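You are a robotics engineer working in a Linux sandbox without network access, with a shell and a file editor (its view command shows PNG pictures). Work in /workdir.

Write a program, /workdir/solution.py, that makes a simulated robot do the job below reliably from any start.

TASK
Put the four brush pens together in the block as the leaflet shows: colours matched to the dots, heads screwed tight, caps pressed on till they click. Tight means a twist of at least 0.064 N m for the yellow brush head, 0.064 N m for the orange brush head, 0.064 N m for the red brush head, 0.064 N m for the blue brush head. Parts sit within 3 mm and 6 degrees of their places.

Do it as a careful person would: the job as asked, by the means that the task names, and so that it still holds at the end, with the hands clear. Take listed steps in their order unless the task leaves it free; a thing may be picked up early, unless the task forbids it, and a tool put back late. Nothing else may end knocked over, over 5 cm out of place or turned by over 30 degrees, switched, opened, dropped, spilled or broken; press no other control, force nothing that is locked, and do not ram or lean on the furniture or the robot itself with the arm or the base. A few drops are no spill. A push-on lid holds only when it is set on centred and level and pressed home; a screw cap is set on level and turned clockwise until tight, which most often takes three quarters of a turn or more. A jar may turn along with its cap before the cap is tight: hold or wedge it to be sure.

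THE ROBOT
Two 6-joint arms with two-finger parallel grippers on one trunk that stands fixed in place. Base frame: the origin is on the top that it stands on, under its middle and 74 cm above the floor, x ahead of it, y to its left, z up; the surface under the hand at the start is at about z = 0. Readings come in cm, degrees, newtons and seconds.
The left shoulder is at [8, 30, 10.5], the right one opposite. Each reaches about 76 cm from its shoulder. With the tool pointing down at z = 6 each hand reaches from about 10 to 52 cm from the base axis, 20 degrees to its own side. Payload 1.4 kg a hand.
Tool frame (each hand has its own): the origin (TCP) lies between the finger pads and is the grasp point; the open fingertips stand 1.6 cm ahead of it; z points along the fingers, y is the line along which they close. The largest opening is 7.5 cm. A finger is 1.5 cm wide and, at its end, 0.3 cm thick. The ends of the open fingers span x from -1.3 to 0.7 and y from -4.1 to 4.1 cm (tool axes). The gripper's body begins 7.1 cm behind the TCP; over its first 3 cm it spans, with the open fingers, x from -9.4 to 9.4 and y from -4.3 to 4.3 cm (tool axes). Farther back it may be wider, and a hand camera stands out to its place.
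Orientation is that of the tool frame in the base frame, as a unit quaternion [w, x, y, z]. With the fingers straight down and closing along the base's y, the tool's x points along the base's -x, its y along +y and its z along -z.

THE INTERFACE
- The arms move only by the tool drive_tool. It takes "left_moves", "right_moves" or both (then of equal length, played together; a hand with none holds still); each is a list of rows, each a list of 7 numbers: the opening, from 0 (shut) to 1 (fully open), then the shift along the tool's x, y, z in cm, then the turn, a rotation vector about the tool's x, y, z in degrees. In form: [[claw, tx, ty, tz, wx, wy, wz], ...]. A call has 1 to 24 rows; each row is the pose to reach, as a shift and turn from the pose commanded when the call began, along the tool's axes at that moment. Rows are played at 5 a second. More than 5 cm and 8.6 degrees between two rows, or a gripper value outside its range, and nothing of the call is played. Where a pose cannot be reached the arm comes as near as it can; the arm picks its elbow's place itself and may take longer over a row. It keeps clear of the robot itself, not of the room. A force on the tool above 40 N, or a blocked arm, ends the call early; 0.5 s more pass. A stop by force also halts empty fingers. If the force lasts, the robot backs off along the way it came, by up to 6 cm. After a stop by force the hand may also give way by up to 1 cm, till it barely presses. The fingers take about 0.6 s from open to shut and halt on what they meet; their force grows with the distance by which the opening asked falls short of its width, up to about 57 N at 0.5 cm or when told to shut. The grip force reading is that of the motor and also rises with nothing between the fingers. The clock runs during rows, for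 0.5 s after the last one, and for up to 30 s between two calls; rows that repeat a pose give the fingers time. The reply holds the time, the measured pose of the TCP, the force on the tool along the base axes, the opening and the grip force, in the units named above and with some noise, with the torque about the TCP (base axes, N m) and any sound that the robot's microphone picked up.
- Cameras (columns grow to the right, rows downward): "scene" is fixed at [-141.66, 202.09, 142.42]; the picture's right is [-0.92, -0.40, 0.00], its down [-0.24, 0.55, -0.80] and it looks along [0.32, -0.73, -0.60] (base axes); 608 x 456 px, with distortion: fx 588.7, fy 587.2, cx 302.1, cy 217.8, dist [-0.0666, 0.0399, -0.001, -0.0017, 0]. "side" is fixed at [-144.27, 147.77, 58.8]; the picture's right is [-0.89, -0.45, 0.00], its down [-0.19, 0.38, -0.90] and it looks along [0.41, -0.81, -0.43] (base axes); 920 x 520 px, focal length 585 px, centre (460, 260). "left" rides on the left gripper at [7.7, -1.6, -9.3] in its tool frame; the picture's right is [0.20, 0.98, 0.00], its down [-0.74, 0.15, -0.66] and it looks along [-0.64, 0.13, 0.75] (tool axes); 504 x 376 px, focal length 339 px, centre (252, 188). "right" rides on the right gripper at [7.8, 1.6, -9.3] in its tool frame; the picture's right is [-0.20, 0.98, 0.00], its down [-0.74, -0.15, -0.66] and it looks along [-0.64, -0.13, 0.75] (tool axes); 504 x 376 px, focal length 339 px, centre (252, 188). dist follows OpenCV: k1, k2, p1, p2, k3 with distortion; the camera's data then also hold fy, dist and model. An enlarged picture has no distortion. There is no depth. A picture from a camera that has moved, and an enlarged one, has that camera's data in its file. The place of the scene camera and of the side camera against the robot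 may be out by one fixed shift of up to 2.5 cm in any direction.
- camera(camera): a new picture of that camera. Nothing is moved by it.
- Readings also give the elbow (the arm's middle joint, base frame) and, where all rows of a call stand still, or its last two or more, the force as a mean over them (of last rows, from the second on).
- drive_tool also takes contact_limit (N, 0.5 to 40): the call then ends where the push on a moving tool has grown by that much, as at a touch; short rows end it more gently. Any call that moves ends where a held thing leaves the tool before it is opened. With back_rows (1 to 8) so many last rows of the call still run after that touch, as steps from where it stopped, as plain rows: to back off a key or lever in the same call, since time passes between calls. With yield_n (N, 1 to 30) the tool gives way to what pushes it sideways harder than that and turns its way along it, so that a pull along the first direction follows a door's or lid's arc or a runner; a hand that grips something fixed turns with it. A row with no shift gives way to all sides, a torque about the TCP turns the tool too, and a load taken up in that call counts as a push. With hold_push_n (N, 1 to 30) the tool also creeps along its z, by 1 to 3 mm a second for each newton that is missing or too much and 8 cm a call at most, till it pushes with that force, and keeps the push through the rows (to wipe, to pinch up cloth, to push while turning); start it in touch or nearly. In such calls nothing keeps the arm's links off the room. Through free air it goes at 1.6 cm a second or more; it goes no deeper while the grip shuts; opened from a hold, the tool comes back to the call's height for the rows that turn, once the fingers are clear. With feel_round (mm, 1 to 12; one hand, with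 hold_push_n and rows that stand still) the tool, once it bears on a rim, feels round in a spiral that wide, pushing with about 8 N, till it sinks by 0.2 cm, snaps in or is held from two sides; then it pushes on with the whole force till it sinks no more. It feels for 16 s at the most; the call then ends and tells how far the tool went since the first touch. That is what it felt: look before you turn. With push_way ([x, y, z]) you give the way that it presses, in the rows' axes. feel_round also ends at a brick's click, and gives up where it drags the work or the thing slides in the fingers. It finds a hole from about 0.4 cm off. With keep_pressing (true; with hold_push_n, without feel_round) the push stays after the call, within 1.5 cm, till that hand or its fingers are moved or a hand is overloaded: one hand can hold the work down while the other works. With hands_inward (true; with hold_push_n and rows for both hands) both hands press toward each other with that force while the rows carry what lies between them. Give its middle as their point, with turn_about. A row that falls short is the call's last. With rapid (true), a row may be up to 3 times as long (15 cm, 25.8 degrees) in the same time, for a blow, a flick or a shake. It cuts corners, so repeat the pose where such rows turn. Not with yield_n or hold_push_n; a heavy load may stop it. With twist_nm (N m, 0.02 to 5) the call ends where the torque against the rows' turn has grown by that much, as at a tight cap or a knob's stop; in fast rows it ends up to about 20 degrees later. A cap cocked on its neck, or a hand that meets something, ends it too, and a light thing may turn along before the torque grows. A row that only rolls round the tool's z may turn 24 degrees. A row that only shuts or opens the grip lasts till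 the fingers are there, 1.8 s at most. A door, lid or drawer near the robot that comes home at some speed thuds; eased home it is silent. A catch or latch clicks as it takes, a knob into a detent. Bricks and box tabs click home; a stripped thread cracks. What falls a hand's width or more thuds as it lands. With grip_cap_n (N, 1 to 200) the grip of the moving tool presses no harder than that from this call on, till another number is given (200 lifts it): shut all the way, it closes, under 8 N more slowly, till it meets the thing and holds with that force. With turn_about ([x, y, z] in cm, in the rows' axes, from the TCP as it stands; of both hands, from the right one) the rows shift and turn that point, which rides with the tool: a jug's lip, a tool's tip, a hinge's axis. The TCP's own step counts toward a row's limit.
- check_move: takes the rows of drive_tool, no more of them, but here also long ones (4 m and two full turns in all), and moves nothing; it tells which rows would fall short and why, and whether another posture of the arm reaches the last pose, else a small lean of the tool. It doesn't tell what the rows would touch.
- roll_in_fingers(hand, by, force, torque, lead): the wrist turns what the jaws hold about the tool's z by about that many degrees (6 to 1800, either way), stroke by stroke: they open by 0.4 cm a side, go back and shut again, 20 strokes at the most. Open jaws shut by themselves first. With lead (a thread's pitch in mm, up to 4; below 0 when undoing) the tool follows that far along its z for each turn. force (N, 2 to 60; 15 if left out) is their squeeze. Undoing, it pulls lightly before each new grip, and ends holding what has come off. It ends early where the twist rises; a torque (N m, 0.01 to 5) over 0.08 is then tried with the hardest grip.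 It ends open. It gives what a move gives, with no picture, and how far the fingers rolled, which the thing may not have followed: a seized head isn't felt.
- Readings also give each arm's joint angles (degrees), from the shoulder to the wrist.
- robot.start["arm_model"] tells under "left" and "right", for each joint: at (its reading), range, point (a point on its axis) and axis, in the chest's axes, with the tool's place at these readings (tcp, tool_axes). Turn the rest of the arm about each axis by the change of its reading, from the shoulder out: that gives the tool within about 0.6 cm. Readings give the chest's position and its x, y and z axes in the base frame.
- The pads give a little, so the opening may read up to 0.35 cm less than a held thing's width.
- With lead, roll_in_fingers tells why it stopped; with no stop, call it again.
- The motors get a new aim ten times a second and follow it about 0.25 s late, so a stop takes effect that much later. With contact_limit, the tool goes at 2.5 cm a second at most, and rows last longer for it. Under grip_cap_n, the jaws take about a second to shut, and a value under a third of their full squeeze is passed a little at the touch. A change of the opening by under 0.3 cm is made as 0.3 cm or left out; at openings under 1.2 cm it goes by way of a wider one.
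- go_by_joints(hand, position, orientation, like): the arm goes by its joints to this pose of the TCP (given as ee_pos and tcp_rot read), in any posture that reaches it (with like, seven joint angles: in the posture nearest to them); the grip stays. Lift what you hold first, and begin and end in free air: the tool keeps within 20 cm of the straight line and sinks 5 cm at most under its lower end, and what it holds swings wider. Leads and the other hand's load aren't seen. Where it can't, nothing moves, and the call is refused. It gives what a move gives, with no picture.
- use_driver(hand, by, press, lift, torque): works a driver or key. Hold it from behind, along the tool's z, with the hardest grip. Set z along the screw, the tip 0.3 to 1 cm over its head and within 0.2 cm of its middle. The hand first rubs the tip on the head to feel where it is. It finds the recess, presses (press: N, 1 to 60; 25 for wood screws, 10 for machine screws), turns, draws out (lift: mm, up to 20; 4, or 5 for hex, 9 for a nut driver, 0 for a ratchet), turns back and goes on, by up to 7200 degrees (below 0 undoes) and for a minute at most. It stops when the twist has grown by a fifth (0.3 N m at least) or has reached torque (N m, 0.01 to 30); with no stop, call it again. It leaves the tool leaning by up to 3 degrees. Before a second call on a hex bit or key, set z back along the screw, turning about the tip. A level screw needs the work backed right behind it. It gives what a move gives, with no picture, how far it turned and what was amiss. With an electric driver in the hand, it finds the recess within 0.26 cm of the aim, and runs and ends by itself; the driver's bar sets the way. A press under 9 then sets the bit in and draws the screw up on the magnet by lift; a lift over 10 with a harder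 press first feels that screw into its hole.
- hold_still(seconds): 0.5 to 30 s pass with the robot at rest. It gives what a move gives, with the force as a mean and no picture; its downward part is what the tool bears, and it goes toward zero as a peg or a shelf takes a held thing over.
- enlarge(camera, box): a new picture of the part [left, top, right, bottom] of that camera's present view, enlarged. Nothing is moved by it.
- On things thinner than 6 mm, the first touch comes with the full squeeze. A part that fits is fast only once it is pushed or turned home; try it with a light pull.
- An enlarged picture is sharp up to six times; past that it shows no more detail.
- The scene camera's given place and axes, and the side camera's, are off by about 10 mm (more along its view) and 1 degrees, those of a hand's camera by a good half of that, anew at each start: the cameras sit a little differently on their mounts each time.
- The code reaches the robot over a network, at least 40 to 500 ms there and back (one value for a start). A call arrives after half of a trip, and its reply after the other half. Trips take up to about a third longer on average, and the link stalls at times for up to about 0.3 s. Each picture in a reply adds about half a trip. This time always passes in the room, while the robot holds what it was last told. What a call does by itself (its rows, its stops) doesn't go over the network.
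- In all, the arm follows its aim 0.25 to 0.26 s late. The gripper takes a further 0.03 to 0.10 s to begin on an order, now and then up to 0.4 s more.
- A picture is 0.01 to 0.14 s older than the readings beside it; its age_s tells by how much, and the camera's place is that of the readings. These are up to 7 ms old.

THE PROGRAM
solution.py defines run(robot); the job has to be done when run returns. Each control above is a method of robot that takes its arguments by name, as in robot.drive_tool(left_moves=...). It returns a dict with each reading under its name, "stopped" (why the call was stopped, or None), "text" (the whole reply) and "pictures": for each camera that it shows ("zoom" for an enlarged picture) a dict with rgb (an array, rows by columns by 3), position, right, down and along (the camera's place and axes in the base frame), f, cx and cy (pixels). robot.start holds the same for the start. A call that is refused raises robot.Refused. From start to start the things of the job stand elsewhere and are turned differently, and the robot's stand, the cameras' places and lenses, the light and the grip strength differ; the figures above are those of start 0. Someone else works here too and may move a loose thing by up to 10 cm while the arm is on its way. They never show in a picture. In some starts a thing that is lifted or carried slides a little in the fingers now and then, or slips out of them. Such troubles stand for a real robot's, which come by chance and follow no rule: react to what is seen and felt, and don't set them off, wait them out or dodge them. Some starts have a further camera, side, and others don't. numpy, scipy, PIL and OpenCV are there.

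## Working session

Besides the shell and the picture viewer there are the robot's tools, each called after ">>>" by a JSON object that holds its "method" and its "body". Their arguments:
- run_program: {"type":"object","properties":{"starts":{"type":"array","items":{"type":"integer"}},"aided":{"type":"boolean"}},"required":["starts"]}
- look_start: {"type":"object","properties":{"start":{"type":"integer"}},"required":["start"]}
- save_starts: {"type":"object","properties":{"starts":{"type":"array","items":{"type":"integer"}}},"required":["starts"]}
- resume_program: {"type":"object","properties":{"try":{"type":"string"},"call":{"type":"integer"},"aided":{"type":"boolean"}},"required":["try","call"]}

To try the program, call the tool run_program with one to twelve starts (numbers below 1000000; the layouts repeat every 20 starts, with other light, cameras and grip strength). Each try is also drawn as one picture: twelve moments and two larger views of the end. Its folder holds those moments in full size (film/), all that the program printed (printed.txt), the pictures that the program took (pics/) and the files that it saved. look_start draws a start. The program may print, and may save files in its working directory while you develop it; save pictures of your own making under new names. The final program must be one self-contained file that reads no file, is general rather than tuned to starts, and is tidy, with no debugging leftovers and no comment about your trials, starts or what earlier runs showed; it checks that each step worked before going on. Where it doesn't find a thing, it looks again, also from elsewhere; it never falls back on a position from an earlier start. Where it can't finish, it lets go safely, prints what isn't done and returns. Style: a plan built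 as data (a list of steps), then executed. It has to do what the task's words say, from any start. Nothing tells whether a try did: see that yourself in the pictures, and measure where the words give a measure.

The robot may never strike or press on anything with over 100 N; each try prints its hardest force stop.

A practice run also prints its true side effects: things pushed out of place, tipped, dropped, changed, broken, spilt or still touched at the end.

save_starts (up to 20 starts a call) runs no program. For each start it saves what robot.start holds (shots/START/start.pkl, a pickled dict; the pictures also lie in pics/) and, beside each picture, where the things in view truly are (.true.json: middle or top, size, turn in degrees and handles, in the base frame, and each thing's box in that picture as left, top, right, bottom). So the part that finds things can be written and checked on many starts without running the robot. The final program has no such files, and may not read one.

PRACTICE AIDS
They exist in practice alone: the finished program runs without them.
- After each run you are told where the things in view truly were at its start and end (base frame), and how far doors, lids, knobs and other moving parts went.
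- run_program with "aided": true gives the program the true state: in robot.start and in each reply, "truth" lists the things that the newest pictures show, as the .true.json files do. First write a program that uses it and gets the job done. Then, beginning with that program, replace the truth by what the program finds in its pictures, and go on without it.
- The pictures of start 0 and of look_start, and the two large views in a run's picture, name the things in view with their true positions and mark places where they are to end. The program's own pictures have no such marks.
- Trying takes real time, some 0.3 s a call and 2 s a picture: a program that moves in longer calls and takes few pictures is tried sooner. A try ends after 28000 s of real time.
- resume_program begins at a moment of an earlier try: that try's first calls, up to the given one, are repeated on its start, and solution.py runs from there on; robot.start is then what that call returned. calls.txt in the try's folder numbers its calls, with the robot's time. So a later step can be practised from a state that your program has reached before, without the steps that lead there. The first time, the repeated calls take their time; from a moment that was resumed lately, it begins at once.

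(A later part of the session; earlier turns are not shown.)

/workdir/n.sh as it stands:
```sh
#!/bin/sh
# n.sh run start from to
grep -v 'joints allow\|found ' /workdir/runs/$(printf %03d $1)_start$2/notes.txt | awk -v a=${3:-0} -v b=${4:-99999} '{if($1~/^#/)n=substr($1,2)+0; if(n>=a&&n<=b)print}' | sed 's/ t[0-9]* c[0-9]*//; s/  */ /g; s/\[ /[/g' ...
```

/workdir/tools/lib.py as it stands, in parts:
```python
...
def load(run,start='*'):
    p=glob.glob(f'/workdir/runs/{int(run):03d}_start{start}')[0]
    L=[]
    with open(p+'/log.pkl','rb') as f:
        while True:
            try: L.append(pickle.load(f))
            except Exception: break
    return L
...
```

```bash
cd /workdir && cat src/h_grasp.py src/i_measure.py src/j_handle.py
```

```text
# ------------------------------------------------------------ planning grasps

PAD = np.array([0.0, 0.0, 0.7])
FINGER_CORNERS = np.array([(0.65, 0.0, 1.55), (-0.6, 0.0, 1.5)])
GRIPS = {  # height on the part, how far the fingertips pass its axis, and what the choice costs
    "barrel": ((7.0, 1.2, 0.0), (6.5, 0.6, 0.15)),
    "cartridge": ((8.35, 1.2, 0.0), (7.9, 0.36, 0.3)),
    "head": ((1.5, 0.8, 0.0), (2.1, 0.7, 0.2), (1.0, 0.7, 0.25)),
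    "cap": ((2.1, 0.72, 0.0), (2.7, 0.65, 0.15), (1.3, 0.65, 0.2))}
SIDE_ROOM = ((0.8, 0.0), (0.3, 0.25))  # between an open finger and the part, and its cost
LIFT = {"barrel": 3.6, "cartridge": 4.0, "head": 2.0, "cap": 2.0}
DESCENT = {"barrel": 4.2, "cartridge": 8.6, "head": 3.4, "cap": 4.2}


def grasps(kind):
    """Tool poses in a part's frame, tilted from its axis in the plane of the fingers, and their costs."""
    poses, costs = [], []
    for tilt, (height, bite, cost) in itertools.product(np.arange(-120, 121, 15) * DEG, GRIPS[kind]):
        axes, across = about(1, -tilt) @ DOWN, np.sign(tilt) * EX
        over = max(0, ((FINGER_CORNERS - PAD) @ axes.T @ across).max() - bite)
        poses.append(pose(height * EZ - axes @ PAD - over * across, axes))
        costs.append(cost + 0.1 * abs(tilt - 45 * DEG))
    return np.array(poses), np.array(costs)


GRASPS = {kind: grasps(kind) for kind in KINDS}


def spins(kind, step=15):
    return pose(axes=about(2, np.arange(0, 360, 90 if kind == "barrel" else step) * DEG))


def ease(cell, arm, tools, opening, rise, solids):
    """How well the arm can stand at each pose and rise from it: 1 at best, below 0 not at all."""
    flat = tools.reshape(-1, 4, 4)
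    out = np.full(len(flat), -1.0)
    some = np.flatnonzero((flat[:, 2, 2] < 0.1) & (solve(arm.hand, flat)[1] > -4 * DEG))
    if len(some):
        q, room = arm.model.joints(np.array([flat[some], shifted(flat[some], rise * EZ)]))
        room = room.min(0)
        some, q, room = some[room > 0], q[0, room > 0], room[room > 0]
    if len(some):
        centres, radii = arm.model.balls(q, hand_balls(arm.hand, opening))
        below, beside = gaps(centres, radii, cell.bench.ground()), gaps(centres, radii, solids, 2.5)
        scores = np.clip([(room - 1.5 * DEG) / (9 * DEG), (beside[:, :N_FINGER].min(1) - 0.05) / 0.6,
                          (below[:, :N_FINGER].min(1) - 0.12) / 0.08,
                          (np.minimum(below, beside)[:, N_FINGER:].min(1) - 0.3) / 1.7], -1, 1)
        out[some] = np.where(scores.min(0) > 0, 0.8 * scores.min(0) + 0.2 * scores.mean(0), scores.min(0))
        out[some] *= 1 - 0.05 * np.abs(q[:, 4]) - 0.02 * np.abs(q[:, 5])
    return out.reshape(tools.shape[:-2])


class Station:
    """A pose at which a part may rest, and for each hand and grasp the best way to have the hand there."""

    def __init__(self, cell, part, frame, rise, final=False):
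        self.frame, self.rise, self.final = frame, rise, final
        poses, _ = GRASPS[part.kind]
        tools = frame @ spins(part.kind)[:, None] @ poses
        slant = np.abs(tools[..., 2, 1])
        solids = cell.bench.obstacles([part])
        scores = np.full((len(HANDS), len(SIDE_ROOM)) + slant.shape, -1.0)
        for h, hand in enumerate(HANDS):
            todo = slant < 0.55
            for r, (side_room, cost) in enumerate(SIDE_ROOM):
                score = ease(cell, cell.arms[hand], tools[todo], 2 * (part.radius + side_room), rise, solids)
                scores[h, r][todo] = score * (1 - cost) * (1 - slant[todo])
                todo = todo & (scores[h, r].max(0) < 0.7) & (not final)
        scores = scores.reshape(len(HANDS), -1, len(poses))
        self.scores = scores.max(1)
        self.room_index, self.spin_index = np.divmod(scores.argmax(1), len(tools))
        self.tools = tools

    def tool(self, h, g):
        return self.tools[self.spin_index[h, g], g]

    def side_room(self, h, g):
        return SIDE_ROOM[self.room_index[h, g]][0]


class Transfer:
    """The best hand and grasp to take a part from one station to another."""

    def __init__(self, part, source, target):
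        least = np.minimum(source.scores, target.scores)
        worth = np.where(least > 0, (0.8 * least + 0.1 * (source.scores + target.scores)) * (1 - GRASPS[part.kind][1]), -1)
        h, g = np.unravel_index(worth.argmax(), worth.shape)
        self.worth, self.hand, self.source, self.target = worth[h, g], HANDS[h], source, target
        self.pick, self.place = source.tool(h, g), target.tool(h, g)
        self.pick_opening, self.place_opening = (2 * (part.radius + s.side_room(h, g)) for s in (source, target))


def waysides(cell, part):
    """Poses at which a part can be put down to be taken anew."""
    bench = cell.bench
    spots = apply(bench.frame, [(x, y, MAT_TOP + part.radius) for x in (-11, -9, 9) for y in np.arange(-30, 31, 3.0)])
    room = gaps(spots, 0.0, bench.obstacles([part]), 9.0)
    chosen = []
    for i in np.argsort(np.linalg.norm(spots - (25, 0, 0), axis=1) - 4 * np.minimum(room, 6)):
        if room[i] > part.length / 2 + 0.8 and len(chosen) < 3 and all(np.linalg.norm(spots[i] - c) > 8 for c in chosen):
            chosen.append(spots[i])
    for spot in chosen:
        yield [pose(spot, lying_axes(heading)) @ pose(-part.length / 2 * EZ) for heading in np.arange(0, 360, 30) * DEG]


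def plan_transfer(cell, part, goal):
    """The first of the fewest comfortable transfers that bring a part to its goal."""
    source = Station(cell, part, part.frame, LIFT[part.kind] if abs(part.frame[2, 2]) > 0.8 else 2.0)
    target = Station(cell, part, goal, DESCENT[part.kind], final=True)
    routes, stations = [[Transfer(part, source, target)]], []

    def value(route):
        return min(transfer.worth for transfer in route) * 0.55 ** (len(route) - 1)

    for frames in waysides(cell, part):
        if max(map(value, routes)) > 0.3:
            break
        stations += [Station(cell, part, frame, 2.0) for frame in frames]
        first = [t for t in (Transfer(part, source, station) for station in stations) if t.worth > 0]
        last = [t for t in (Transfer(part, station, target) for station in stations) if t.worth > 0]
        routes[1:] = [[a, b] if a.target is b.source else [a, Transfer(part, a.target, b.source), b]
                      for a in first for b in last]
    best = max(routes, key=lambda route: value(route) + 0.01 * np.mean([t.worth for t in route]))
    if value(best) <= 0:
        raise Trouble(f"no hand can take the {part.name} where it is")
    best[0].route = best
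    return best[0]


# ------------------------------------------------------------ measuring parts

SEAT = {"barrel": 1.9, "cartridge": 0.4, "head": 8.0, "cap": 10.77}  # over the table, else over the barrel's foot


def fit_part(cell, shots, part, shift, turn, frame=None, at=None):
    frame = part.frame if frame is None else frame
    pivot = apply(frame, (part.length / 2 if at is None else at) * EZ)
    others = cell.bench.bodies([part]) + [(arm.load.pieces, arm.load.frame) for arm in cell.arms.values()
                                          if arm.load not in (None, part)]
    return Fit(shots, part.pieces, frame, part.spread(frame, shift, turn), pivot, others, 3.0)


def end_for_end(part, frame):
    return frame @ pose(part.length * EZ, about(0, np.pi))


def roughness(cell, shot, part, frame):
    """How uneven the face at the frame's foot looks: a bore is, a flat end is not. None if it is not seen."""
    face = apply(frame, lathe((0.2, 0), (0.4, 0), (0.55, 0)))
    if -frame[:3, 2] @ unit(shot.camera[:3, 3] - frame[:3, 3]) < 0.45:
        return None
    if not in_sight(shot, face, cell.bench.bodies([part]), 3).all():
        return None
    light = ndimage.map_coordinates(cv2.GaussianBlur(shot.rgb.max(2), (0, 0), 0.8), shot.project(face).T[::-1], order=1)
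    low, high = np.percentile(light, (8, 92))
    return (high - low) / (high + 0.1)


def cap_evidence(cell, shots, part, fit):
    """How surely a fitted cap points the right way (above 0) or the wrong way, and the fit the other way."""
    other = fit_part(cell, shots, part, 0.1, 3.0, end_for_end(part, fit.frame))
    evidence = (fit.votes.mean() - other.votes.mean()) / 0.05
    for shot, (sign, frame) in itertools.product(shots, ((1, fit.frame), (-1, other.frame))):
        rough = roughness(cell, shot, part, frame)
        if rough is not None:
            evidence += sign * np.clip((rough - 0.14) / 0.08, -1, 1)
            note("rough", sign, rough)
    note("cap", evidence, fit.votes.mean() - other.votes.mean())
    return evidence, other


def inspect(cell, part):
    """Measures a loose part in two near pictures; looks for it if it is not where it was."""
    for _ in range(4):
        if part.frame is None:
            cell.search([part], part.last_seen)
        part.last_seen, axis, shots, sights = part.middle, part.frame[:3, 2], [], []
        for elevation in ((55, 90), (25, 65)):
            def cost(q, sight):
                alike = sum(6 * np.maximum(sight @ earlier - 0.75, 0) / 0.25 for earlier in sights)
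                return alike - 4 * (part.kind == "cap" and len(sights)) * np.minimum(np.abs(sight @ axis), 0.75)

            for distance, targets in (((14, 22), (0.15, 0.85)), ((14, 34), (0.5,))):
                shot = cell.look_at(cell.nearest_first(part.middle), part.middle, distance, elevation, cost=cost, skip=[part],
                                    must_see=[part.point(t * part.length) + 0.5 * EZ for t in targets])
                if shot is not None:
                    shots.append(shot)
                    sights.append(unit(part.middle - shot.camera[:3, 3]))
                    break
        fit = fit_part(cell, shots, part, 0.4, (8, 8, 15))
        if fit.count > 40 and fit.match > 0.6 and all(still_there(cell, s, part, fit.frame) for s in shots):
            part.frame = fit.frame
            if part.kind == "cap":
                evidence, other = cap_evidence(cell, shots, part, fit)
                part.frame = fit.frame if evidence > 0 else other.frame
            note("inspect", part, fit.match, fit.count)
            return
        note("inspect failed", part, fit.match, fit.count)
        part.frame = None
        for shot in shots[::-1]:
            recognise(shot, cell.bench)
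    raise Trouble(f"the {part.name} cannot be made out")


def still_there(cell, shot, part, frame=None):
    """False if the picture should show the part at its pose and does not."""
    fit = fit_part(cell, [shot], part, 0.08, 1.5, frame)
    return fit.seen < 0.25 or fit.match > 0.45


def gauge(cell, arm, shots, shift=0.3, turn=6.0):
    """Measures how the held part sits in the fingers."""
    part, tool = arm.load, arm.tool
    spread = np.zeros((6, 6))
    spread[:3, :3] = tool[:3, :3] * (shift, 0.1, shift)
    spread[3:, 3:] = tool[:3, :3] * (1.0, turn, 1.0) * DEG
    guess = tool @ arm.grip
    if part.kind != "barrel":
        spread[3:] -= np.outer(guess[:3, 2], guess[:3, 2] @ spread[3:])
    fit = Fit(shots, part.pieces, guess, spread, apply(tool, PAD), cell.bench.bodies(), 3.0)
    note("gauge", part, fit.match, fit.count, fit.error * (shift, 0.1, shift, 1, turn, 1))
    if fit.match < 0.5 or fit.count < 30:
        if turn < 20:
            return gauge(cell, arm, shots, 0.7, 25.0)
        raise Trouble(f"the {part.name} is not seen in the fingers")
    part.frame, arm.grip = fit.frame, inv(tool) @ fit.frame
    return fit


def pen_parts(bench, colour, upto=None):
    return [bench.parts[kind, colour] for kind in KINDS[:KINDS.index(upto) if upto else None]]


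def fit_pen(cell, shots, parts):
    """Measures how the parts of one pen, taken together, stand in their hole."""
    base = parts[0].frame
    pieces = [piece.moved(inv(base) @ part.frame) for part in parts for piece in part.pieces]
    others = cell.bench.bodies(parts) + [(arm.load.pieces, arm.load.frame) for arm in cell.arms.values() if arm.load]
    fit = Fit(shots, pieces, base, parts[0].spread(base, (0.1, 0.1, 0.03), 1.2), apply(base, 5 * EZ), others, 3.0)
    note("pen", parts[0], fit.match, fit.count, fit.spread[:3] @ fit.error)
    if fit.match > 0.45:
        for part in parts:
            part.frame = fit.frame @ inv(base) @ part.frame
    return fit


def seat(bench, part):
    """The pose that a part has in the finished pen."""
    if part.kind == "barrel":
        return bench.block @ pose((*bench.hole(part.colour), SEAT["barrel"]))
    return bench.parts["barrel", part.colour].frame @ pose(SEAT[part.kind] * EZ)


def off_seat(bench, part):
    """How far a part is from its seat: sideways, upward, and its lean in degrees."""
    off = inv(seat(bench, part)) @ part.frame
    return np.linalg.norm(apply(off, part.length / 2 * EZ)[:2]), off[2, 3], np.arccos(min(off[2, 2], 1)) / DEG


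# --------------------------------------------------------- picking and placing

SQUEEZE = {"barrel": 25, "cartridge": 15, "head": 25, "cap": 20}
MOUTH = {"barrel": 3.0, "cartridge": 8.2, "head": 1.6, "cap": 3.05}  # over its seat, where a part's foot meets the pen
LET_GO = {"barrel": 0.05, "cartridge": 0.75, "head": 0.0, "cap": 0.0}  # over its seat, where it may be let go


def in_rack(bench, part):
    return any(np.linalg.norm(apply(bench.frame, slot) - part.point(0)) < 0.5 for slot in SLOTS.get(part.kind, ()))


def pick(cell, part, transfer):
    arm, tool = cell.arms[transfer.hand], transfer.pick
    cell.approach(arm, tool, transfer.pick_opening)
    if not still_there(cell, cell.look(arm), part):
        part.last_seen, part.frame = part.middle, None
        raise Trouble(f"the {part.name} is no longer where it was")
    if arm.glide(tool, speed=3.0, contact_limit=10.0)["stopped"]:
        raise Trouble(f"the fingers met something on their way to the {part.name}")
    if np.linalg.norm(arm.tool[:3, 3] - tool[:3, 3]) > 0.1:
        arm.settle(tool, within=0.08, tries=2)
    arm.set_opening(0.0, SQUEEZE[part.kind])
    note("grip", part, arm.width, arm.force, as_six(inv(tool) @ arm.tool))
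    if not -0.5 < arm.width - 2 * part.radius < 0.3:
        arm.set_opening(transfer.pick_opening)
        part.last_seen, part.frame = part.middle, None
        raise Trouble(f"the fingers did not close on the {part.name}")
    arm.grip = inv(arm.tool) @ part.frame
    arm.grip = shifted(arm.grip, -apply(arm.grip, apply(inv(arm.grip), PAD) * EZ) * EY)
    arm.load, part.held = part, True
    arm.glide(shifted(tool, transfer.source.rise * EZ), speed=4.0, rest=0)
    cell.back_out(arm)


def let_go(cell, arm, opening):
    part, arm.load = arm.load, None
    part.held = False
    arm.set_opening(opening)
    cell.back_out(arm)


def tool_for(arm, frame, like):
    """The tool's pose that puts the held part at a frame, with the part's spin that brings it nearest to like."""
    tools = frame @ spins(arm.load.kind, 1) @ inv(arm.grip)
    return tools[np.einsum("nij,ij->n", tools[:, :3, :3], like[:3, :3]).argmax()]


def lay_down(cell, arm, transfer):
    """Puts the held part down on the mat."""
    part, frame = arm.load, shifted(transfer.target.frame, 0.08 * EZ)
    above = shifted(tool_for(arm, frame, transfer.place), transfer.target.rise * EZ)
    cell.travel(arm, arm.model.joints(cell.way_out(arm, above, arm.width))[0])
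    gauge(cell, arm, [cell.look(arm)])
    tool = tool_for(arm, frame, transfer.place)
    q, room = arm.model.joints(tool[None])
    if room[0] < 0 or gaps(*arm.balls(q), cell.bench.ground())[0, N_FINGER:len(hand_balls(arm.hand, 0))].min() < 0.4:
        tool = shifted(transfer.place, (frame[2, 3] - part.balls(transfer.place @ arm.grip)[:, 2].min()) * EZ)
    cell.make_room(arm, arm.model.joints(tool[None])[0])
    arm.glide(tool, speed=2.0, contact_limit=5.0)
    let_go(cell, arm, transfer.place_opening)


def watch(cell, arm, tools, points):
    """Brings the other hand's camera to where it sees points from the side while the arm has these poses."""
    watcher, middle = cell.other(arm), np.mean(points, 0)
    own = unit((middle - (tools[0] @ arm.model.mount)[:3, 3]) * (1, 1, 0))

    def cost(q, sight):
        return 3 * (unit(sight * (1, 1, 0)) @ own) ** 2

    for distance, elevation in (((15, 23), (8, 35)), ((15, 34), (0, 55))):
        q = cell.viewpoint(watcher, middle, distance, elevation, cost, points, avoid=arm.model.joints(np.array(tools))[0],
                           skip=[part for part in cell.bench.resting() if np.linalg.norm((part.middle - middle)[:2]) < 2])
        if q is not None:
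            cell.travel(watcher, q)
            if watcher.opening < MAX_OPEN:
                watcher.set_opening(MAX_OPEN)
            return [watcher]
    return []


def line_up(cell, arm, watchers, like, height):
    """Holds the part over its seat, measuring both and correcting. Returns the tool's pose at the seat."""
    part, bench = arm.load, cell.bench
    for _ in range(4):
        shots = [cell.look(each) for each in [arm] + watchers]
        if part.kind != "barrel":
            fit_pen(cell, shots, pen_parts(bench, part.colour, part.kind))
        fit = gauge(cell, arm, shots)
        if part.kind == "cap":
            cap_evidence(cell, shots, part, fit)
        goal, before = seat(bench, part), part.frame
        tool = tool_for(arm, goal, like)
        over = shifted(tool, height * goal[:3, 2])
        change = as_six(inv(before) @ over @ arm.grip)
        note("line up", part, change / np.repeat([1, DEG], 3))
        if np.linalg.norm(change[:3]) < 0.5 and np.linalg.norm(change[3:]) < 4 * DEG:
            return tool
        arm.glide(over, speed=4.0, turn=20.0)
    raise Trouble(f"the {part.name} does not stay in line")


def lower(arm, tool, axis, heights, limit=4.0):
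    """Lowers the held part step by step along an axis. Returns its height where it bears, or after the last step."""
    foot, free = arm.grip[:3, 3], None
    arm.settle(shifted(tool, heights[0] * axis), foot, speed=2.0)
    for height in heights[1:]:
        free = arm.force if free is None else free
        arm.glide(shifted(tool, height * axis), speed=2.0)
        miss = apply(arm.tool, foot) - apply(tool, foot) - height * axis
        note("lower", height, miss, arm.force - free)
        if (arm.force - free) @ axis > limit and miss @ axis > 0.1:
            break
        arm.trim = np.clip(arm.trim - 0.5 * (miss - (miss @ axis) * axis), -0.4, 0.4)
    return (apply(arm.tool, foot) - apply(tool, foot)) @ axis


def set_on(cell, arm, transfer):
    """Sets the held part into or onto its place in the block and lets it go."""
    part, bench = arm.load, cell.bench
    mouth, goal = MOUTH[part.kind], seat(bench, part)
    tool = tool_for(arm, goal, transfer.place)
    over = shifted(tool, (mouth + 1.0) * EZ)
    cell.travel(arm, arm.model.joints(over)[0])
    watchers = watch(cell, arm, [over, tool, cell.way_out(arm, tool, transfer.place_opening)],
                     [apply(goal, (mouth + h) * EZ) for h in (0.1, 1.5)])
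    for attempt in range(5):
        tool = line_up(cell, arm, watchers, tool, mouth + 1.0)
        axis, end = seat(bench, part)[:3, 2], LET_GO[part.kind]
        heights = [mouth + 0.3, *np.arange(mouth - 0.05, mouth - 0.7, -0.3)]
        heights += list(np.linspace(heights[-1], end, int((heights[-1] - end) / STEP[part.kind]) + 2)[1:])
        reached = lower(arm, tool, axis, heights)
        note("reached", part, reached)
        if reached < mouth - 0.7:
            break
        arm.glide(shifted(tool, (mouth + 1.0) * axis), speed=3.0)
    else:
        raise Trouble(f"the {part.name} does not go in")
    arm.glide(shifted(tool, (reached + 0.02) * axis), rest=0)
    let_go(cell, arm, transfer.place_opening)
    part.frame = shifted(part.frame, -reached * axis)
    shots = [cell.look(each) for each in [arm] + watchers]
    if part.kind != "barrel":
        fit_pen(cell, shots, pen_parts(bench, part.colour, part.kind))
    fit = fit_part(cell, shots, part, (0.15, 0.15, 0.5), 3.0)
    part.frame = fit.frame
    note("placed", part, fit.match, fit.count, np.array(off_seat(bench, part)))


STEP = {"barrel": 0.5, "cartridge": 1.5, "head": 0.3, "cap": 0.4}


def bring(cell, part):
    """Takes a part from where it is to its place in the block, by way of the mat if it must."""
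    for _ in range(5):
        if part.frame is None or not in_rack(cell.bench, part):
            inspect(cell, part)
        transfer = plan_transfer(cell, part, shifted(seat(cell.bench, part), LET_GO[part.kind] * EZ))
        note("plan", part, [(t.hand, round(t.worth, 2)) for t in transfer.route])
        pick(cell, part, transfer)
        if transfer.target.final:
            return set_on(cell, cell.arms[transfer.hand], transfer)
        lay_down(cell, cell.arms[transfer.hand], transfer)
    raise Trouble(f"the {part.name} cannot be turned to suit a hand")


def get_ready(cell):
    for arm in cell.arms.values():
        arm.glide(shifted(arm.tool @ pose(axes=about(1, -10 * DEG)), 3.5 * EZ), speed=6.0, rest=0)
        cell.retire(arm)
    cell.find_bench()
    for arm in sorted(cell.arms.values(), key=lambda arm: -len(arm.model.views)):
        cell.survey(arm)
    cell.search(list(cell.bench.parts.values()))
```

View /workdir/start0/pics/000_scene.png

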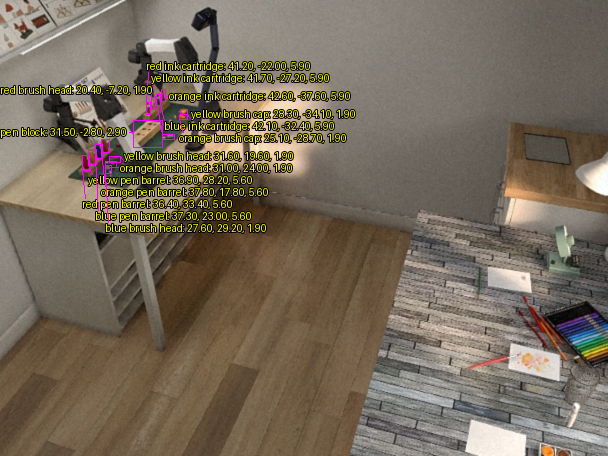

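```bash
cd /workdir && cat tools/lib.py tools/pics.py tools/plantest.py tools/mont.py; ls runs runs/009_start1 runs/009_start1/pics | head -100; ls shots/0 shots/0/pics
```

```text
import sys,pickle,glob,os,json
sys.path.insert(0,'/workdir/tools')
from mont import mont
exec(open('/workdir/src/a_kin.py').read())
exec(open('/workdir/exp/common.py').read())
def load(run,start='*'):
    p=glob.glob(f'/workdir/runs/{int(run):03d}_start{start}')[0]
    L=[]
    with open(p+'/log.pkl','rb') as f:
        while True:
            try: L.append(pickle.load(f))
            except Exception: break
    return L
def rgb_of(p):
    if 'rgb' not in p: p['rgb']=cv2.imdecode(p['png'],1)
    return p['rgb']
for _f in sorted(glob.glob('/workdir/src/[b-z]_*.py')): exec(compile(open(_f).read(),_f,'exec'))
def draw(shot,fits=(),scale=1,lines=()):
    im=cv2.resize((np.clip(shot.rgb,0,1)[:,:,::-1]**.8*255).astype(np.uint8),None,fx=scale,fy=scale,interpolation=cv2.INTER_CUBIC)
    def dot(p,c): cv2.circle(im,tuple(int(round(((x+.5)*scale-.5)*8)) for x in p),6,c,-1,cv2.LINE_AA,3)
    for f in fits:
        i=0
        for s,l,_ in getattr(f,'views',[]):
            if s is shot:
                for p,v in zip(l.pixels,f.votes[i:]): dot(p,(0,255,0) if v>.15 else (255,0,255))
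            i+=len(l)
    for l in lines:
        for p in l.pixels: dot(p,(255,255,0))
    return im
def shape_normal(f,model,G,keys,extra=False):
    """normal equations for shape params with the fit's pose marginalised"""
    P0=model(G); A=[]
    if not hasattr(shape_normal,'c') or shape_normal.c[0]!=(dict(G),keys):
        D=[]
        for k in keys:
            P1=model({**G,k:G[k]+1e-5})
            D.append([(b.corners-a.corners)/1e-5 for a,b in zip(P0,P1)])
        shape_normal.c=((dict(G),keys),[np.array(x) for x in zip(*D)])
    D=shape_normal.c[1]; Jp=[];Js=[]
    for s,l,fl in f.views:
        ac=np.einsum('ni,nij->nj',l.normals,fl); X=np.c_[apply(inv(f.frame),l.points),np.ones(len(l))]
        d=np.zeros((len(l),len(keys),3))
        for i in set(l.piece):
            m=np.flatnonzero(l.piece==i); C=P0[i].corners; pc=np.linalg.norm(X[m,None,:3]-C,axis=2); cc=np.linalg.norm(C[:,None]-C,axis=2)
            a,b=np.divmod((pc[:,:,None]+pc[:,None]-cc).reshape(len(m),-1).argmin(1),len(C)); t=(pc[np.arange(len(m)),a]/(cc[a,b]+1e-9))[:,None]
            d[m]=(D[i][:,a]*(1-t)+D[i][:,b]*t).transpose(1,0,2)@f.frame[:3,:3].T
        J=np.einsum('nkb,nb->nk',d,ac[:,:3])
        if extra:
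            u=(l.pixels-s.centre); rad=(u*l.normals).sum(1)
            J=np.c_[J,rad/100,rad*(u**2).sum(1)/s.f**2/100,np.ones(len(l))*(l.material==5),np.ones(len(l))*(l.material==9)]
        Js.append(J); Jp.append(ac@f.spread)
    Js=np.vstack(Js);Jp=np.vstack(Jp); w=f.votes/(f.votes+.25)
    App=Jp.T@(w[:,None]*Jp)+np.eye(Jp.shape[1]); Aps=Jp.T@(w[:,None]*Js); K=np.linalg.solve(App,Aps).T
    return Js.T@(w[:,None]*Js)-K@Aps, Js.T@(w*f.miss)-K@(Jp.T@(w*f.miss)-f.error)
def gain_of(rgbs):
    m=np.median([x for x in map(mat_colour,rgbs) if x is not None],0); g=MAT_TINT/m; return g/g.mean()
NAMES={'barrel':'pen barrel','cartridge':'ink cartridge','head':'brush head','cap':'brush cap'}
def true_frame(t,kind):
    R=lying_axes((t['yaw']-90)*DEG)@about(1,(t['tilt']-90)*DEG) if t['tilt']>30 else about(2,t['yaw']*DEG)
    return pose(t['centre'],R)@pose([0,0,-LENGTH[kind]/2])
def moves(L,h):
    cmd=reading_pose(L[0][2],h); out=[]
    for i,(n,k,r) in enumerate(L):
        if n=='go_by_joints' and k['hand']==h: w,x,y,z=k['orientation']; cmd=pose(k['position'],Rotation.from_quat([x,y,z,w]).as_matrix())
        if n=='drive_tool' and h+'_moves' in k:
            P=np.array([cmd]+[cmd@nudge(np.array(x[1:])*np.repeat([1,DEG],3)) for x in k[h+'_moves']]); cmd=P[-1]
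            out.append((i,solve(h,P)[0],solve(h,reading_pose(r,h))[0],r,k))
            if r['stopped']: cmd=reading_pose(r,h)
    return out
exec(open('/workdir/tools/lib.py').read())
ims=[]
for a in sys.argv[1:]:
    r,s,ns=a.split(':'); L=load(r,s)
    for n in map(int,ns.split(',')):
        im=np.ascontiguousarray(rgb_of(list(L[n][2]['pictures'].values())[0])[:,:,::-1]); cv2.putText(im,f'{s}#{n}',(3,14),0,.5,(255,0,255)); ims.append(im)
c=2 if len(ims)<5 else 3
mont(ims,'/workdir/view/a.png',c,1512//c)
exec(open('/workdir/tools/lib.py').read())
import time
def layouts():
    out={}
    for s in sorted(map(int,os.listdir('/workdir/shots'))):
        T=out.setdefault(s%20,{})
        for f in glob.glob(f'/workdir/shots/{s}/pics/*.true.json'):
            for t in json.load(open(f))['things']: T[t['name']]=t
    return out
class R: start=pickle.load(open('/workdir/shots/0/start.pkl','rb'))
Z={'barrel':1.9,'cartridge':2.9+.9,'head':9.9,'cap':12.7+.3}
if __name__=='__main__':
  for s,T in sorted(layouts().items()):
    c=Cell(R); b=c.bench; b.frame=b.block=truth_board({'truth':T.values()}); b.dot_votes=np.eye(4); t0=time.time(); o=[]
    for p in b.parts.values():
        t=T.get(p.colour+' '+NAMES[p.kind]); p.frame=true_frame(t,p.kind) if t else pose([0,0,-20])
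    for k in KINDS:
        for col in COLOURS[::-1 if k in('barrel','head') else 1]:
            p=b.parts[k,col]; g=b.block@pose((*b.hole(col),Z[k]))
            if p.frame[2,3]>0:
                try:
                    t=plan_transfer(c,p,g); o.append('>'.join('%s%d:%d'%(x.hand[0],round(np.arctan2(-(inv(x.source.frame)@x.pick)[2,0],-(inv(x.source.frame)@x.pick)[2,2])/DEG),x.worth*10) for x in t.route))
                except Trouble: o.append('FAIL'+str(apply(inv(b.frame),p.middle).round(1)))
            p.frame=g
        o.append('|')
    print(s,*o,round(time.time()-t0))
import sys,cv2,numpy as np
def mont(files,out,cols,w):
    ims=[]
    for f in files:
        im=cv2.imread(f) if isinstance(f,str) else f
        s=w/im.shape[1]; im=cv2.resize(im,None,fx=s,fy=s,interpolation=cv2.INTER_AREA if s<1 else cv2.INTER_CUBIC)
        if isinstance(f,str): cv2.putText(im,'/'.join(f.split('/')[-1:]),(3,14),0,0.45,(255,0,255),1)
        ims.append(im)
    rows=[]
    for i in range(0,len(ims),cols):
        r=ims[i:i+cols]; h=max(x.shape[0] for x in r)
        row=np.zeros((h,cols*w,3),np.uint8)
        for j,x in enumerate(r): row[:x.shape[0],j*w:j*w+min(w,x.shape[1])]=x[:,:w]
        rows.append(row)
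    cv2.imwrite(out,np.vstack(rows))
if __name__=='__main__':
    mont(sys.argv[4:],sys.argv[1],int(sys.argv[2]),int(sys.argv[3]))
runs:
002_start1
003_start1
005_start0
006_start1
007_start0
007_start1
007_start7
008_start0
008_start13
009_start1
009_start14
009_start6
010_start1
011_start1

runs/009_start1:
calls.txt
film
film.png
log.pkl
notes.txt
pics
printed.txt
solution.py
state44.pkl
state72.pkl
state94.pkl

runs/009_start1/pics:
000_left.json
000_left.png
000_right.json
000_right.png
000_scene.json
000_scene.png
000_side.json
000_side.png
008_left.json
008_left.png
010_left.json
010_left.png
013_left.json
013_left.png
015_left.json
015_left.png
018_left.json
018_left.png
020_left.json
020_left.png
023_left.json
023_left.png
025_left.json
025_left.png
028_left.json
028_left.png
030_left.json
030_left.png
034_right.json
034_right.png
037_right.json
037_right.png
039_right.json
039_right.png
042_right.json
042_right.png
044_right.json
044_right.png
047_right.json
047_right.png
049_right.json
049_right.png
052_right.json
052_right.png
054_right.json
054_right.png
058_left.json
058_left.png
068_left.json
068_left.png
069_right.json
069_right.png
089_left.json
089_left.png
090_right.json
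090_right.png
092_left.json
092_left.png
101_left.json
101_left.png
102_right.json
102_right.png
115_left.json
115_left.png
116_right.json
116_right.png
118_right.json
118_right.png
133_right.json
133_right.png
shots/0:
pics
start.pkl

shots/0/pics:
000_left.json
000_left.png
000_left.true.json
000_right.json
000_right.png
000_right.true.json
000_scene.json
000_scene.png
000_scene.true.json
000_side.json
000_side.png
000_side.true.json
```

```bash
cd /workdir && ./n.sh 9 1 40 140 | head -90; cat runs/009_start1/calls.txt | head -5; ls view
```

```text
#44 STATE
#44 plan blue barrel [('left', 0.96)]
#48 grip blue barrel 1.74 [-0.31 0.34 0.33] [-0.02 -0.03 0.07 -0. 0. -0.01]
#54 gauge blue barrel 0.80 170 [-0.2 -0.02 0.03 -2.28 0.03 -1.42]
#54 line up blue barrel err[-0.69 1.56 0.13] tilt0 [0.03 -0.19 -0.32 -0.79 -0.13 -2.82]
#60 lower 2.95 [0.04 -0.06 -0.17] [1.9 -0.4 1.4]
#61 lower 2.65 [0.07 -0.04 -0.13] [0.4 0.4 1.5]
#62 lower 2.35 [0.04 -0.03 -0.21] [1.6 0.2 3.5]
#63 lower 1.89 [0. -0.07 -0.13] [1. 1.8 4.3]
#64 lower 1.43 [0. -0.05 -0.05] [1.2 1.8 5.3]
#65 lower 0.97 [0.02 -0.04 0.03] [1.6 2.3 4.3]
#66 lower 0.51 [0.02 -0.03 0.07] [0.4 1.2 3.2]
#67 lower 0.05 [0. -0.06 0.19] [0.6 4.2 4.5]
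#67 reached blue barrel 0.24
#72 placed blue barrel err[-0.64 1.63 -0.05] tilt0 0.93 191 [0.11 0.15 0.82]
#72 STATE
#72 plan orange barrel [('left', 0.96)]
#76 grip orange barrel 1.74 [-0.71 0.08 0.31] [0.16 0.07 0.14 -0.01 0. -0.01]
#82 gauge orange barrel 0.92 167 [-0.03 0.05 0.18 -1.67 1.25 -1.69]
#82 line up orange barrel err[-0.64 1.66 -0.12] tilt1 [0.11 -0.05 0.23 0.01 -1.69 -2.42]
#86 lower 2.95 [-0.07 -0.01 0.06] [0.7 -2.1 0.6]
#87 lower 2.65 [-0.01 0.01 0.04] [0.9 -0.5 1. ]
#88 lower 2.35 [0.03 0.06 0.15] [1.2 -0.5 1.2]
#89 lower 1.89 [0.01 0.04 0.24] [-1.3 0.1 5.5]
#89 reached orange barrel 2.13
#94 placed orange barrel err[-0.71 1.61 -0.14] tilt0 0.90 153 [0.06 0.06 0.89]
#94 STATE
#94 plan blue cartridge [('right', 0.8)]
#101 grip blue cartridge 1.10 [-0.33 -0.2 -0.14] [-0.32 0.02 -0.02 0. -0.01 -0. ]
#109 pen blue barrel 0.80 61 [-0.09 -0.01 -0.01]
#109 gauge blue cartridge 0.79 181 [-0.01 -0.02 0. 0.28 -0.04 -0.29]
#109 line up blue cartridge err[-0.64 1.51 0.03] tilt0 [0.01 -0.01 -0.1 0.82 2.04 -0.4 ]
#112 lower 8.15 [-0.05 -0.08 -0.12] [0.9 -0.9 2.5]
#113 lower 7.85 [0.05 0.07 0.12] [-0.9 -0.4 4.8]
#113 reached blue cartridge 7.97
#116 pen blue barrel 0.60 46 [0.01 -0.06 -0. ]
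#116 gauge blue cartridge 0.77 175 [0.01 0. -0. 0.03 0.13 -0.03]
#116 line up blue cartridge err[-0.66 1.47 -0.09] tilt2 [0.09 -0.14 0.12 0.27 0.82 -0.24]
#122 lower 8.15 [-0.05 -0.07 0.16] [-1.1 0. 0. ]
#123 lower 7.85 [-0.09 -0.1 0.18] [-0.3 0. 0. ]
#124 lower 7.55 [0.05 0.05 0.4 ] [-1.9 0.3 3.1]
#125 lower 6.19 [1.38 0.17 1.37] [-1.1 -1.5 8.8]
#125 reached blue cartridge 7.62
#128 pen blue barrel 0.35 27 [-0.22 0.05 -0. ]
#128 gauge blue cartridge 0.75 171 [-0.03 -0.01 0.07 0.01 7.74 -0.01]
#128 line up blue cartridge err[-0.63 1.55 -0.07] tilt10 [1.09 0.24 -0.29 -0.23 -7.4 0.16]
#131 pen blue barrel 0.59 44 [-0.08 -0.02 -0. ]
#131 gauge blue cartridge 0.81 183 [-0.03 -0.01 0.05 0.02 0.05 -0.03]
#131 line up blue cartridge err[-0.63 1.51 -0.04] tilt4 [0.19 0.3 -0.04 0.13 -2.21 -0.85]
#136 lower 8.15 [0.06 0.15 0.1 ] [1.4 2.6 1.7]
#137 lower 7.85 [0.09 0.1 0.1 ] [1.5 2.9 2.3]
#138 lower 7.55 [0.28 0.06 0.28] [-0.1 2.7 5.2]
#138 reached blue cartridge 7.83
1 1.8 s drive_tool
2 4.2 s drive_tool
3 6.0 s drive_tool
4 8.3 s drive_tool
5 11.2 s drive_tool
a.png
scenes.png
```

```bash
cd /workdir && python tools/mont.py view/a.png 3 504 runs/009_start1/pics/{008_left,013_left,015_left,037_right,089_left,090_right,115_left,116_right,133_right}.png
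```

```text
(no output)
```

View /workdir/view/a.png

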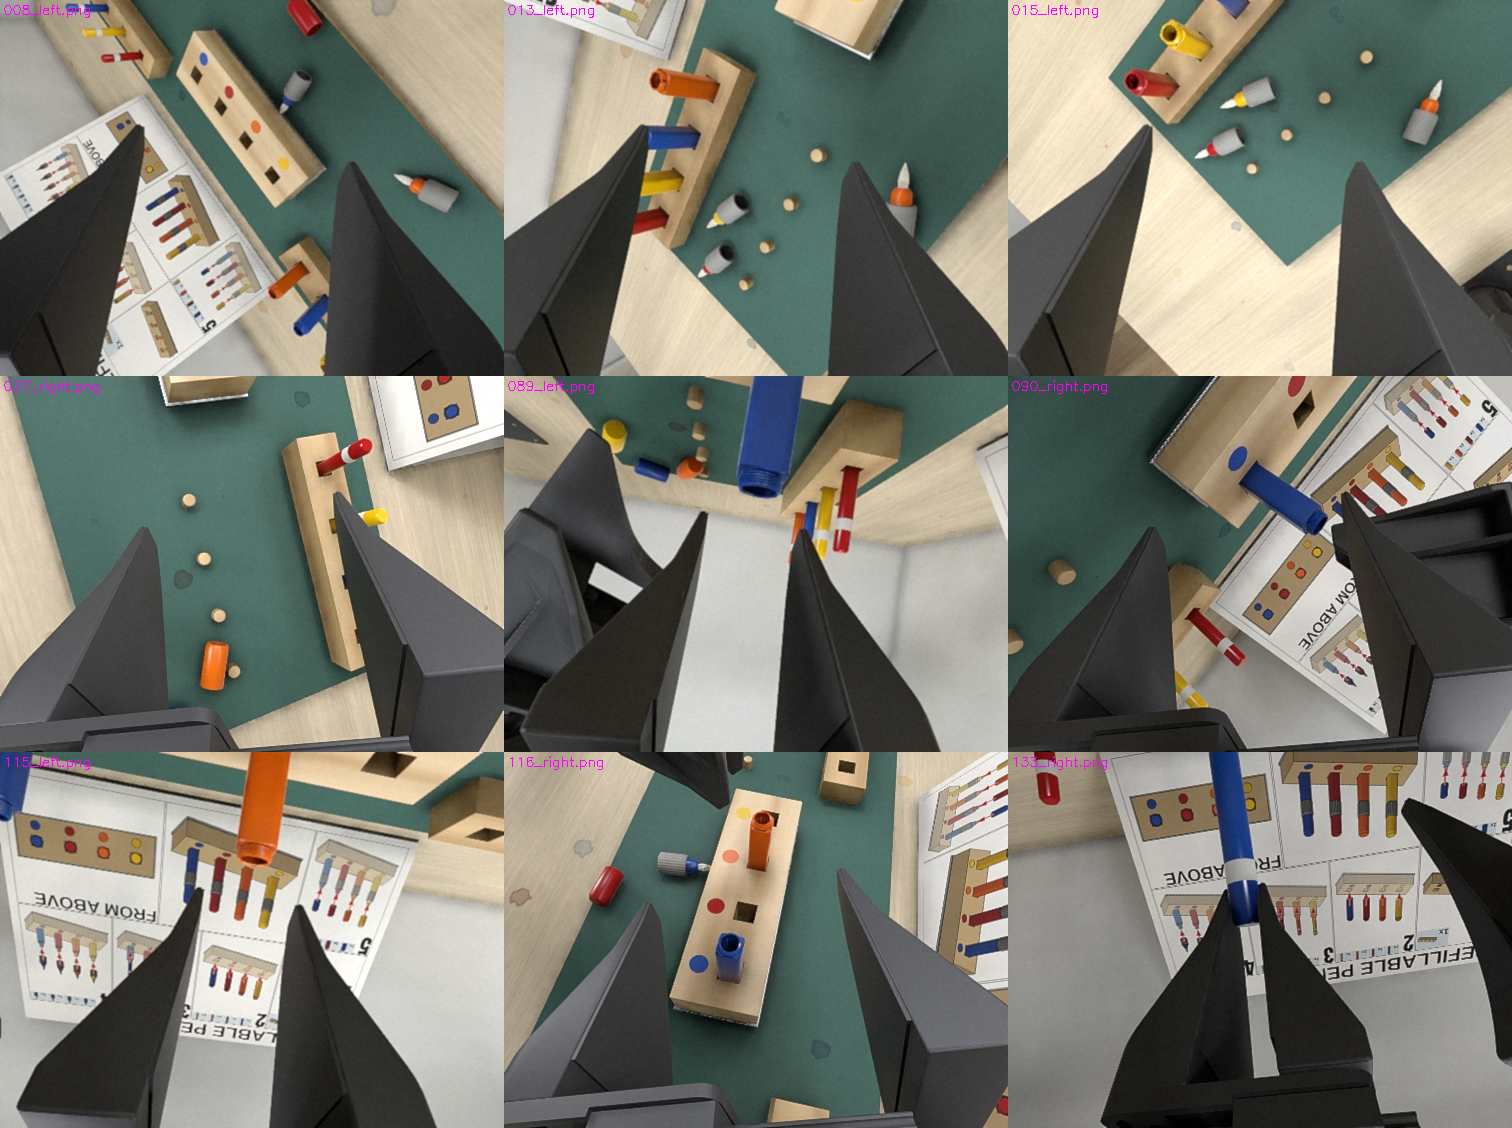

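```bash
cd /workdir && ls runs/00[2356]*/pics | grep -v json | tr '\n' ' ' | cut -c1-2500; ls runs/011_start1/pics runs/010_start1/pics; cat runs/011_start1/printed.txt | tail -30
```

```text
runs/002_start1/pics: 000_left.png 000_right.png 000_scene.png 000_side.png  runs/003_start1/pics: 000_left.png 000_right.png 000_scene.png 000_side.png 001_zoom.png 002_zoom.png 003_zoom.png 004_zoom.png 005_zoom.png 006_zoom.png 007_zoom.png 008_zoom.png  runs/005_start0/pics: 000_left.png 000_right.png 000_scene.png 000_side.png 005_left.png  runs/006_start1/pics: 000_left.png 000_right.png 000_scene.png 000_side.png 007_zoom.png 009_zoom.png 012_zoom.png 015_zoom.png 
runs/010_start1/pics:
140_zoom.json
140_zoom.png
142_zoom.json
142_zoom.png
144_left.json
144_left.png
145_zoom.json
145_zoom.png

runs/011_start1/pics:
141_right.json
141_right.png
168_zoom.json
168_zoom.png
169_left.json
169_left.png
0 [ 0.06  0.01 -0.05] [-0.49  0.13  6.17] 1.08
1 [ 0.16  0.05 -0.11] [-1.57 -0.85  5.37] 1.08
2 [ 0.19  0.11 -0.17] [-1.59 -1.2   6.1 ] 1.06
3 [ 0.16  0.11 -0.19] [-0.88 -0.94  5.75] 1.08
4 [ 0.18  0.09 -0.24] [-0.98 -0.86  7.45] 1.08
5 [ 0.23 -0.01 -0.27] [-0.86 -0.44  9.05] 1.08
6 [ 0.2   0.07 -0.42] [-1.58 -1.44  8.45] 1.08
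7 [ 0.13  0.03 -0.54] [-0.04 -0.35 10.06] 1.08
8 [ 0.22  0.07 -0.72] [-1.06 -1.01  9.19] 1.08
9 [ 0.11  0.09 -0.83] [ 0.08 -0.27 10.15] 1.08
10 [ 0.06  0.1  -0.95] [-0.46 -0.08  9.57] 1.08
11 [ 0.1  -0.02 -1.1 ] [-0.87 -1.38  8.62] 1.08
12 [ 0.04 -0.01 -1.39] [0.23 0.2  9.65] 1.08
13 [ 0.03  0.02 -1.51] [ 0.26  0.   10.02] 1.08
14 [ 0.05 -0.07 -1.66] [-0.74 -0.61  8.47] 1.08
15 [-0.06  0.06 -1.8 ] [-0.3  -0.73  8.9 ] 1.08
16 [ 0.    0.   -2.08] [ 0.09 -0.49 10.14] 1.08
17 [-0.06  0.11 -2.3 ] [ 0.17 -1.06  9.64] 1.08
18 [-0.04  0.06 -2.5 ] [-0.01 -0.09  9.59] 1.08
19 [ 0.04 -0.01 -2.75] [ 0.28  0.16 10.04] 1.08
20 [ 0.08 -0.05 -2.79] [-0.24 -0.24  9.64] 1.08
21 [ 0.1  -0.06 -2.96] [-0.31 -0.17 10.25] 1.08
22 [ 0.03  0.02 -3.17] [-0.21  0.01 10.12] 1.08
23 [ 0.06  0.01 -3.38] [-0.4  -0.33 10.54] 1.08
```

```bash
cd /workdir && python tools/mont.py view/a.png 2 750 runs/006_start1/pics/{007,009,012}_zoom.png runs/011_start1/pics/168_zoom.png
```

```text
(no output)
```

View /workdir/view/a.png

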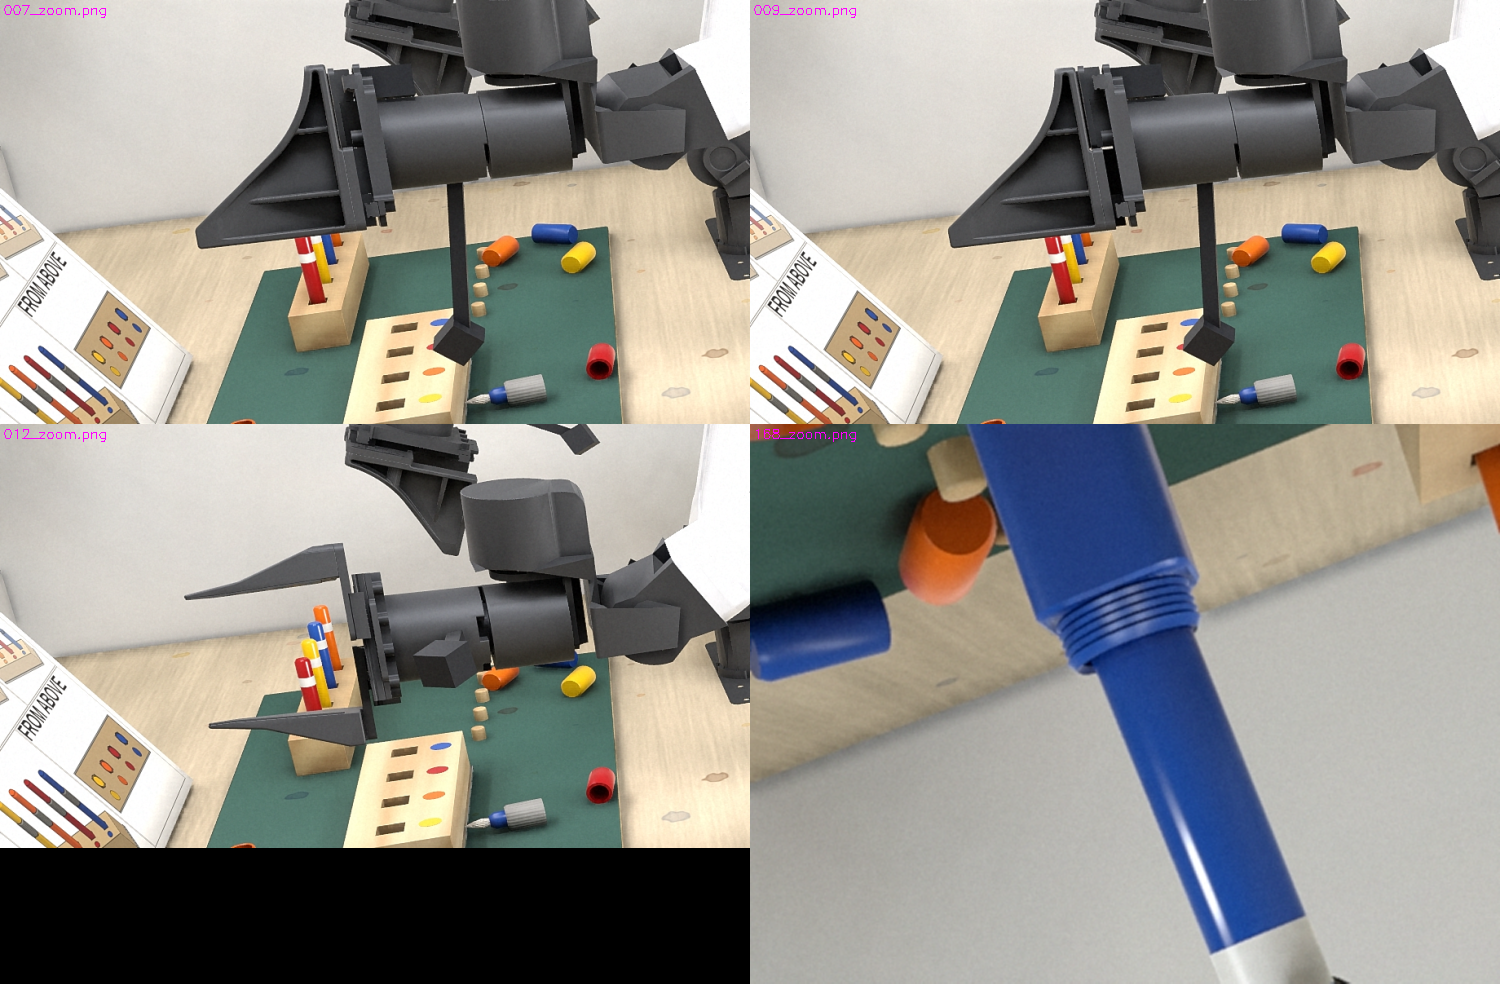

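```bash
cd /workdir && cat exp/common.py | tail -20; python - <<'E'
exec(open('/workdir/tools/lib.py').read())
T={}
for f in glob.glob('/workdir/shots/1/pics/*.true.json'):
    d=json.load(open(f))
    for t in d['things']: T[t['name']]=t
print([k for k in d]); print([k for k in T]); print(T['pen block']); print(T['blue brush head'])
L=load(11,1)
print(L[5][2]['text'])
print([k for k in L[5][2]])
E
```

```text
def goj(robot,h,T):
    q,room=solve(h,T)
    if room<0: print('unreach',h,T[:3,3],q/DEG,room/DEG)
    return robot.go_by_joints(hand=h,position=[float(x) for x in T[:3,3]],orientation=quaternion(T[:3,:3]),like=reading_from_joints(h,q))
def err(r,h,T):
    M=reading_pose(r,h)
    return np.r_[M[:3,3]-T[:3,3],rotvec(M[:3,:3]@T[:3,:3].T)/DEG]
def cam_of(p):
    R=np.stack([p['right'],p['down'],p['along']],1); u,_,v=np.linalg.svd(R)
    return pose(p['position'],u@v)
def proj(p,X):
    c=apply(inv(cam_of(p)),X); return c[...,:2]/c[...,2:]*p['f']+[p['cx'],p['cy']]
def truth_board(r):
    t={x['name']:x for x in r['truth']}
    A=[];B=[]
    for c,yb,yc in (('orange',20,-35.6),('blue',25.2,-30.4),('yellow',30.4,-25.2),('red',35.6,-20)):
        for k,y in ((' pen barrel',yb),(' ink cartridge',yc)):
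            if c+k in t: A.append(8+1j*y); B.append(complex(*t[c+k]['centre'][:2]))
    A=np.array(A);B=np.array(B); a=np.angle(((B-B.mean())*(A-A.mean()).conj()).sum()); o=B.mean()-A.mean()*np.exp(1j*a)
    return pose([o.real,o.imag,0],about(2,a))
['time_s', 'things']
['yellow pen barrel', 'yellow ink cartridge', 'orange pen barrel', 'orange ink cartridge', 'red pen barrel', 'red ink cartridge', 'blue pen barrel', 'blue ink cartridge', 'yellow brush head', 'yellow brush cap', 'orange brush head', 'orange brush cap', 'red brush head', 'red brush cap', 'blue brush head', 'blue brush cap']Traceback (most recent call last):
  File "<stdin>", line 6, in <module>
KeyError: 'pen block'
```

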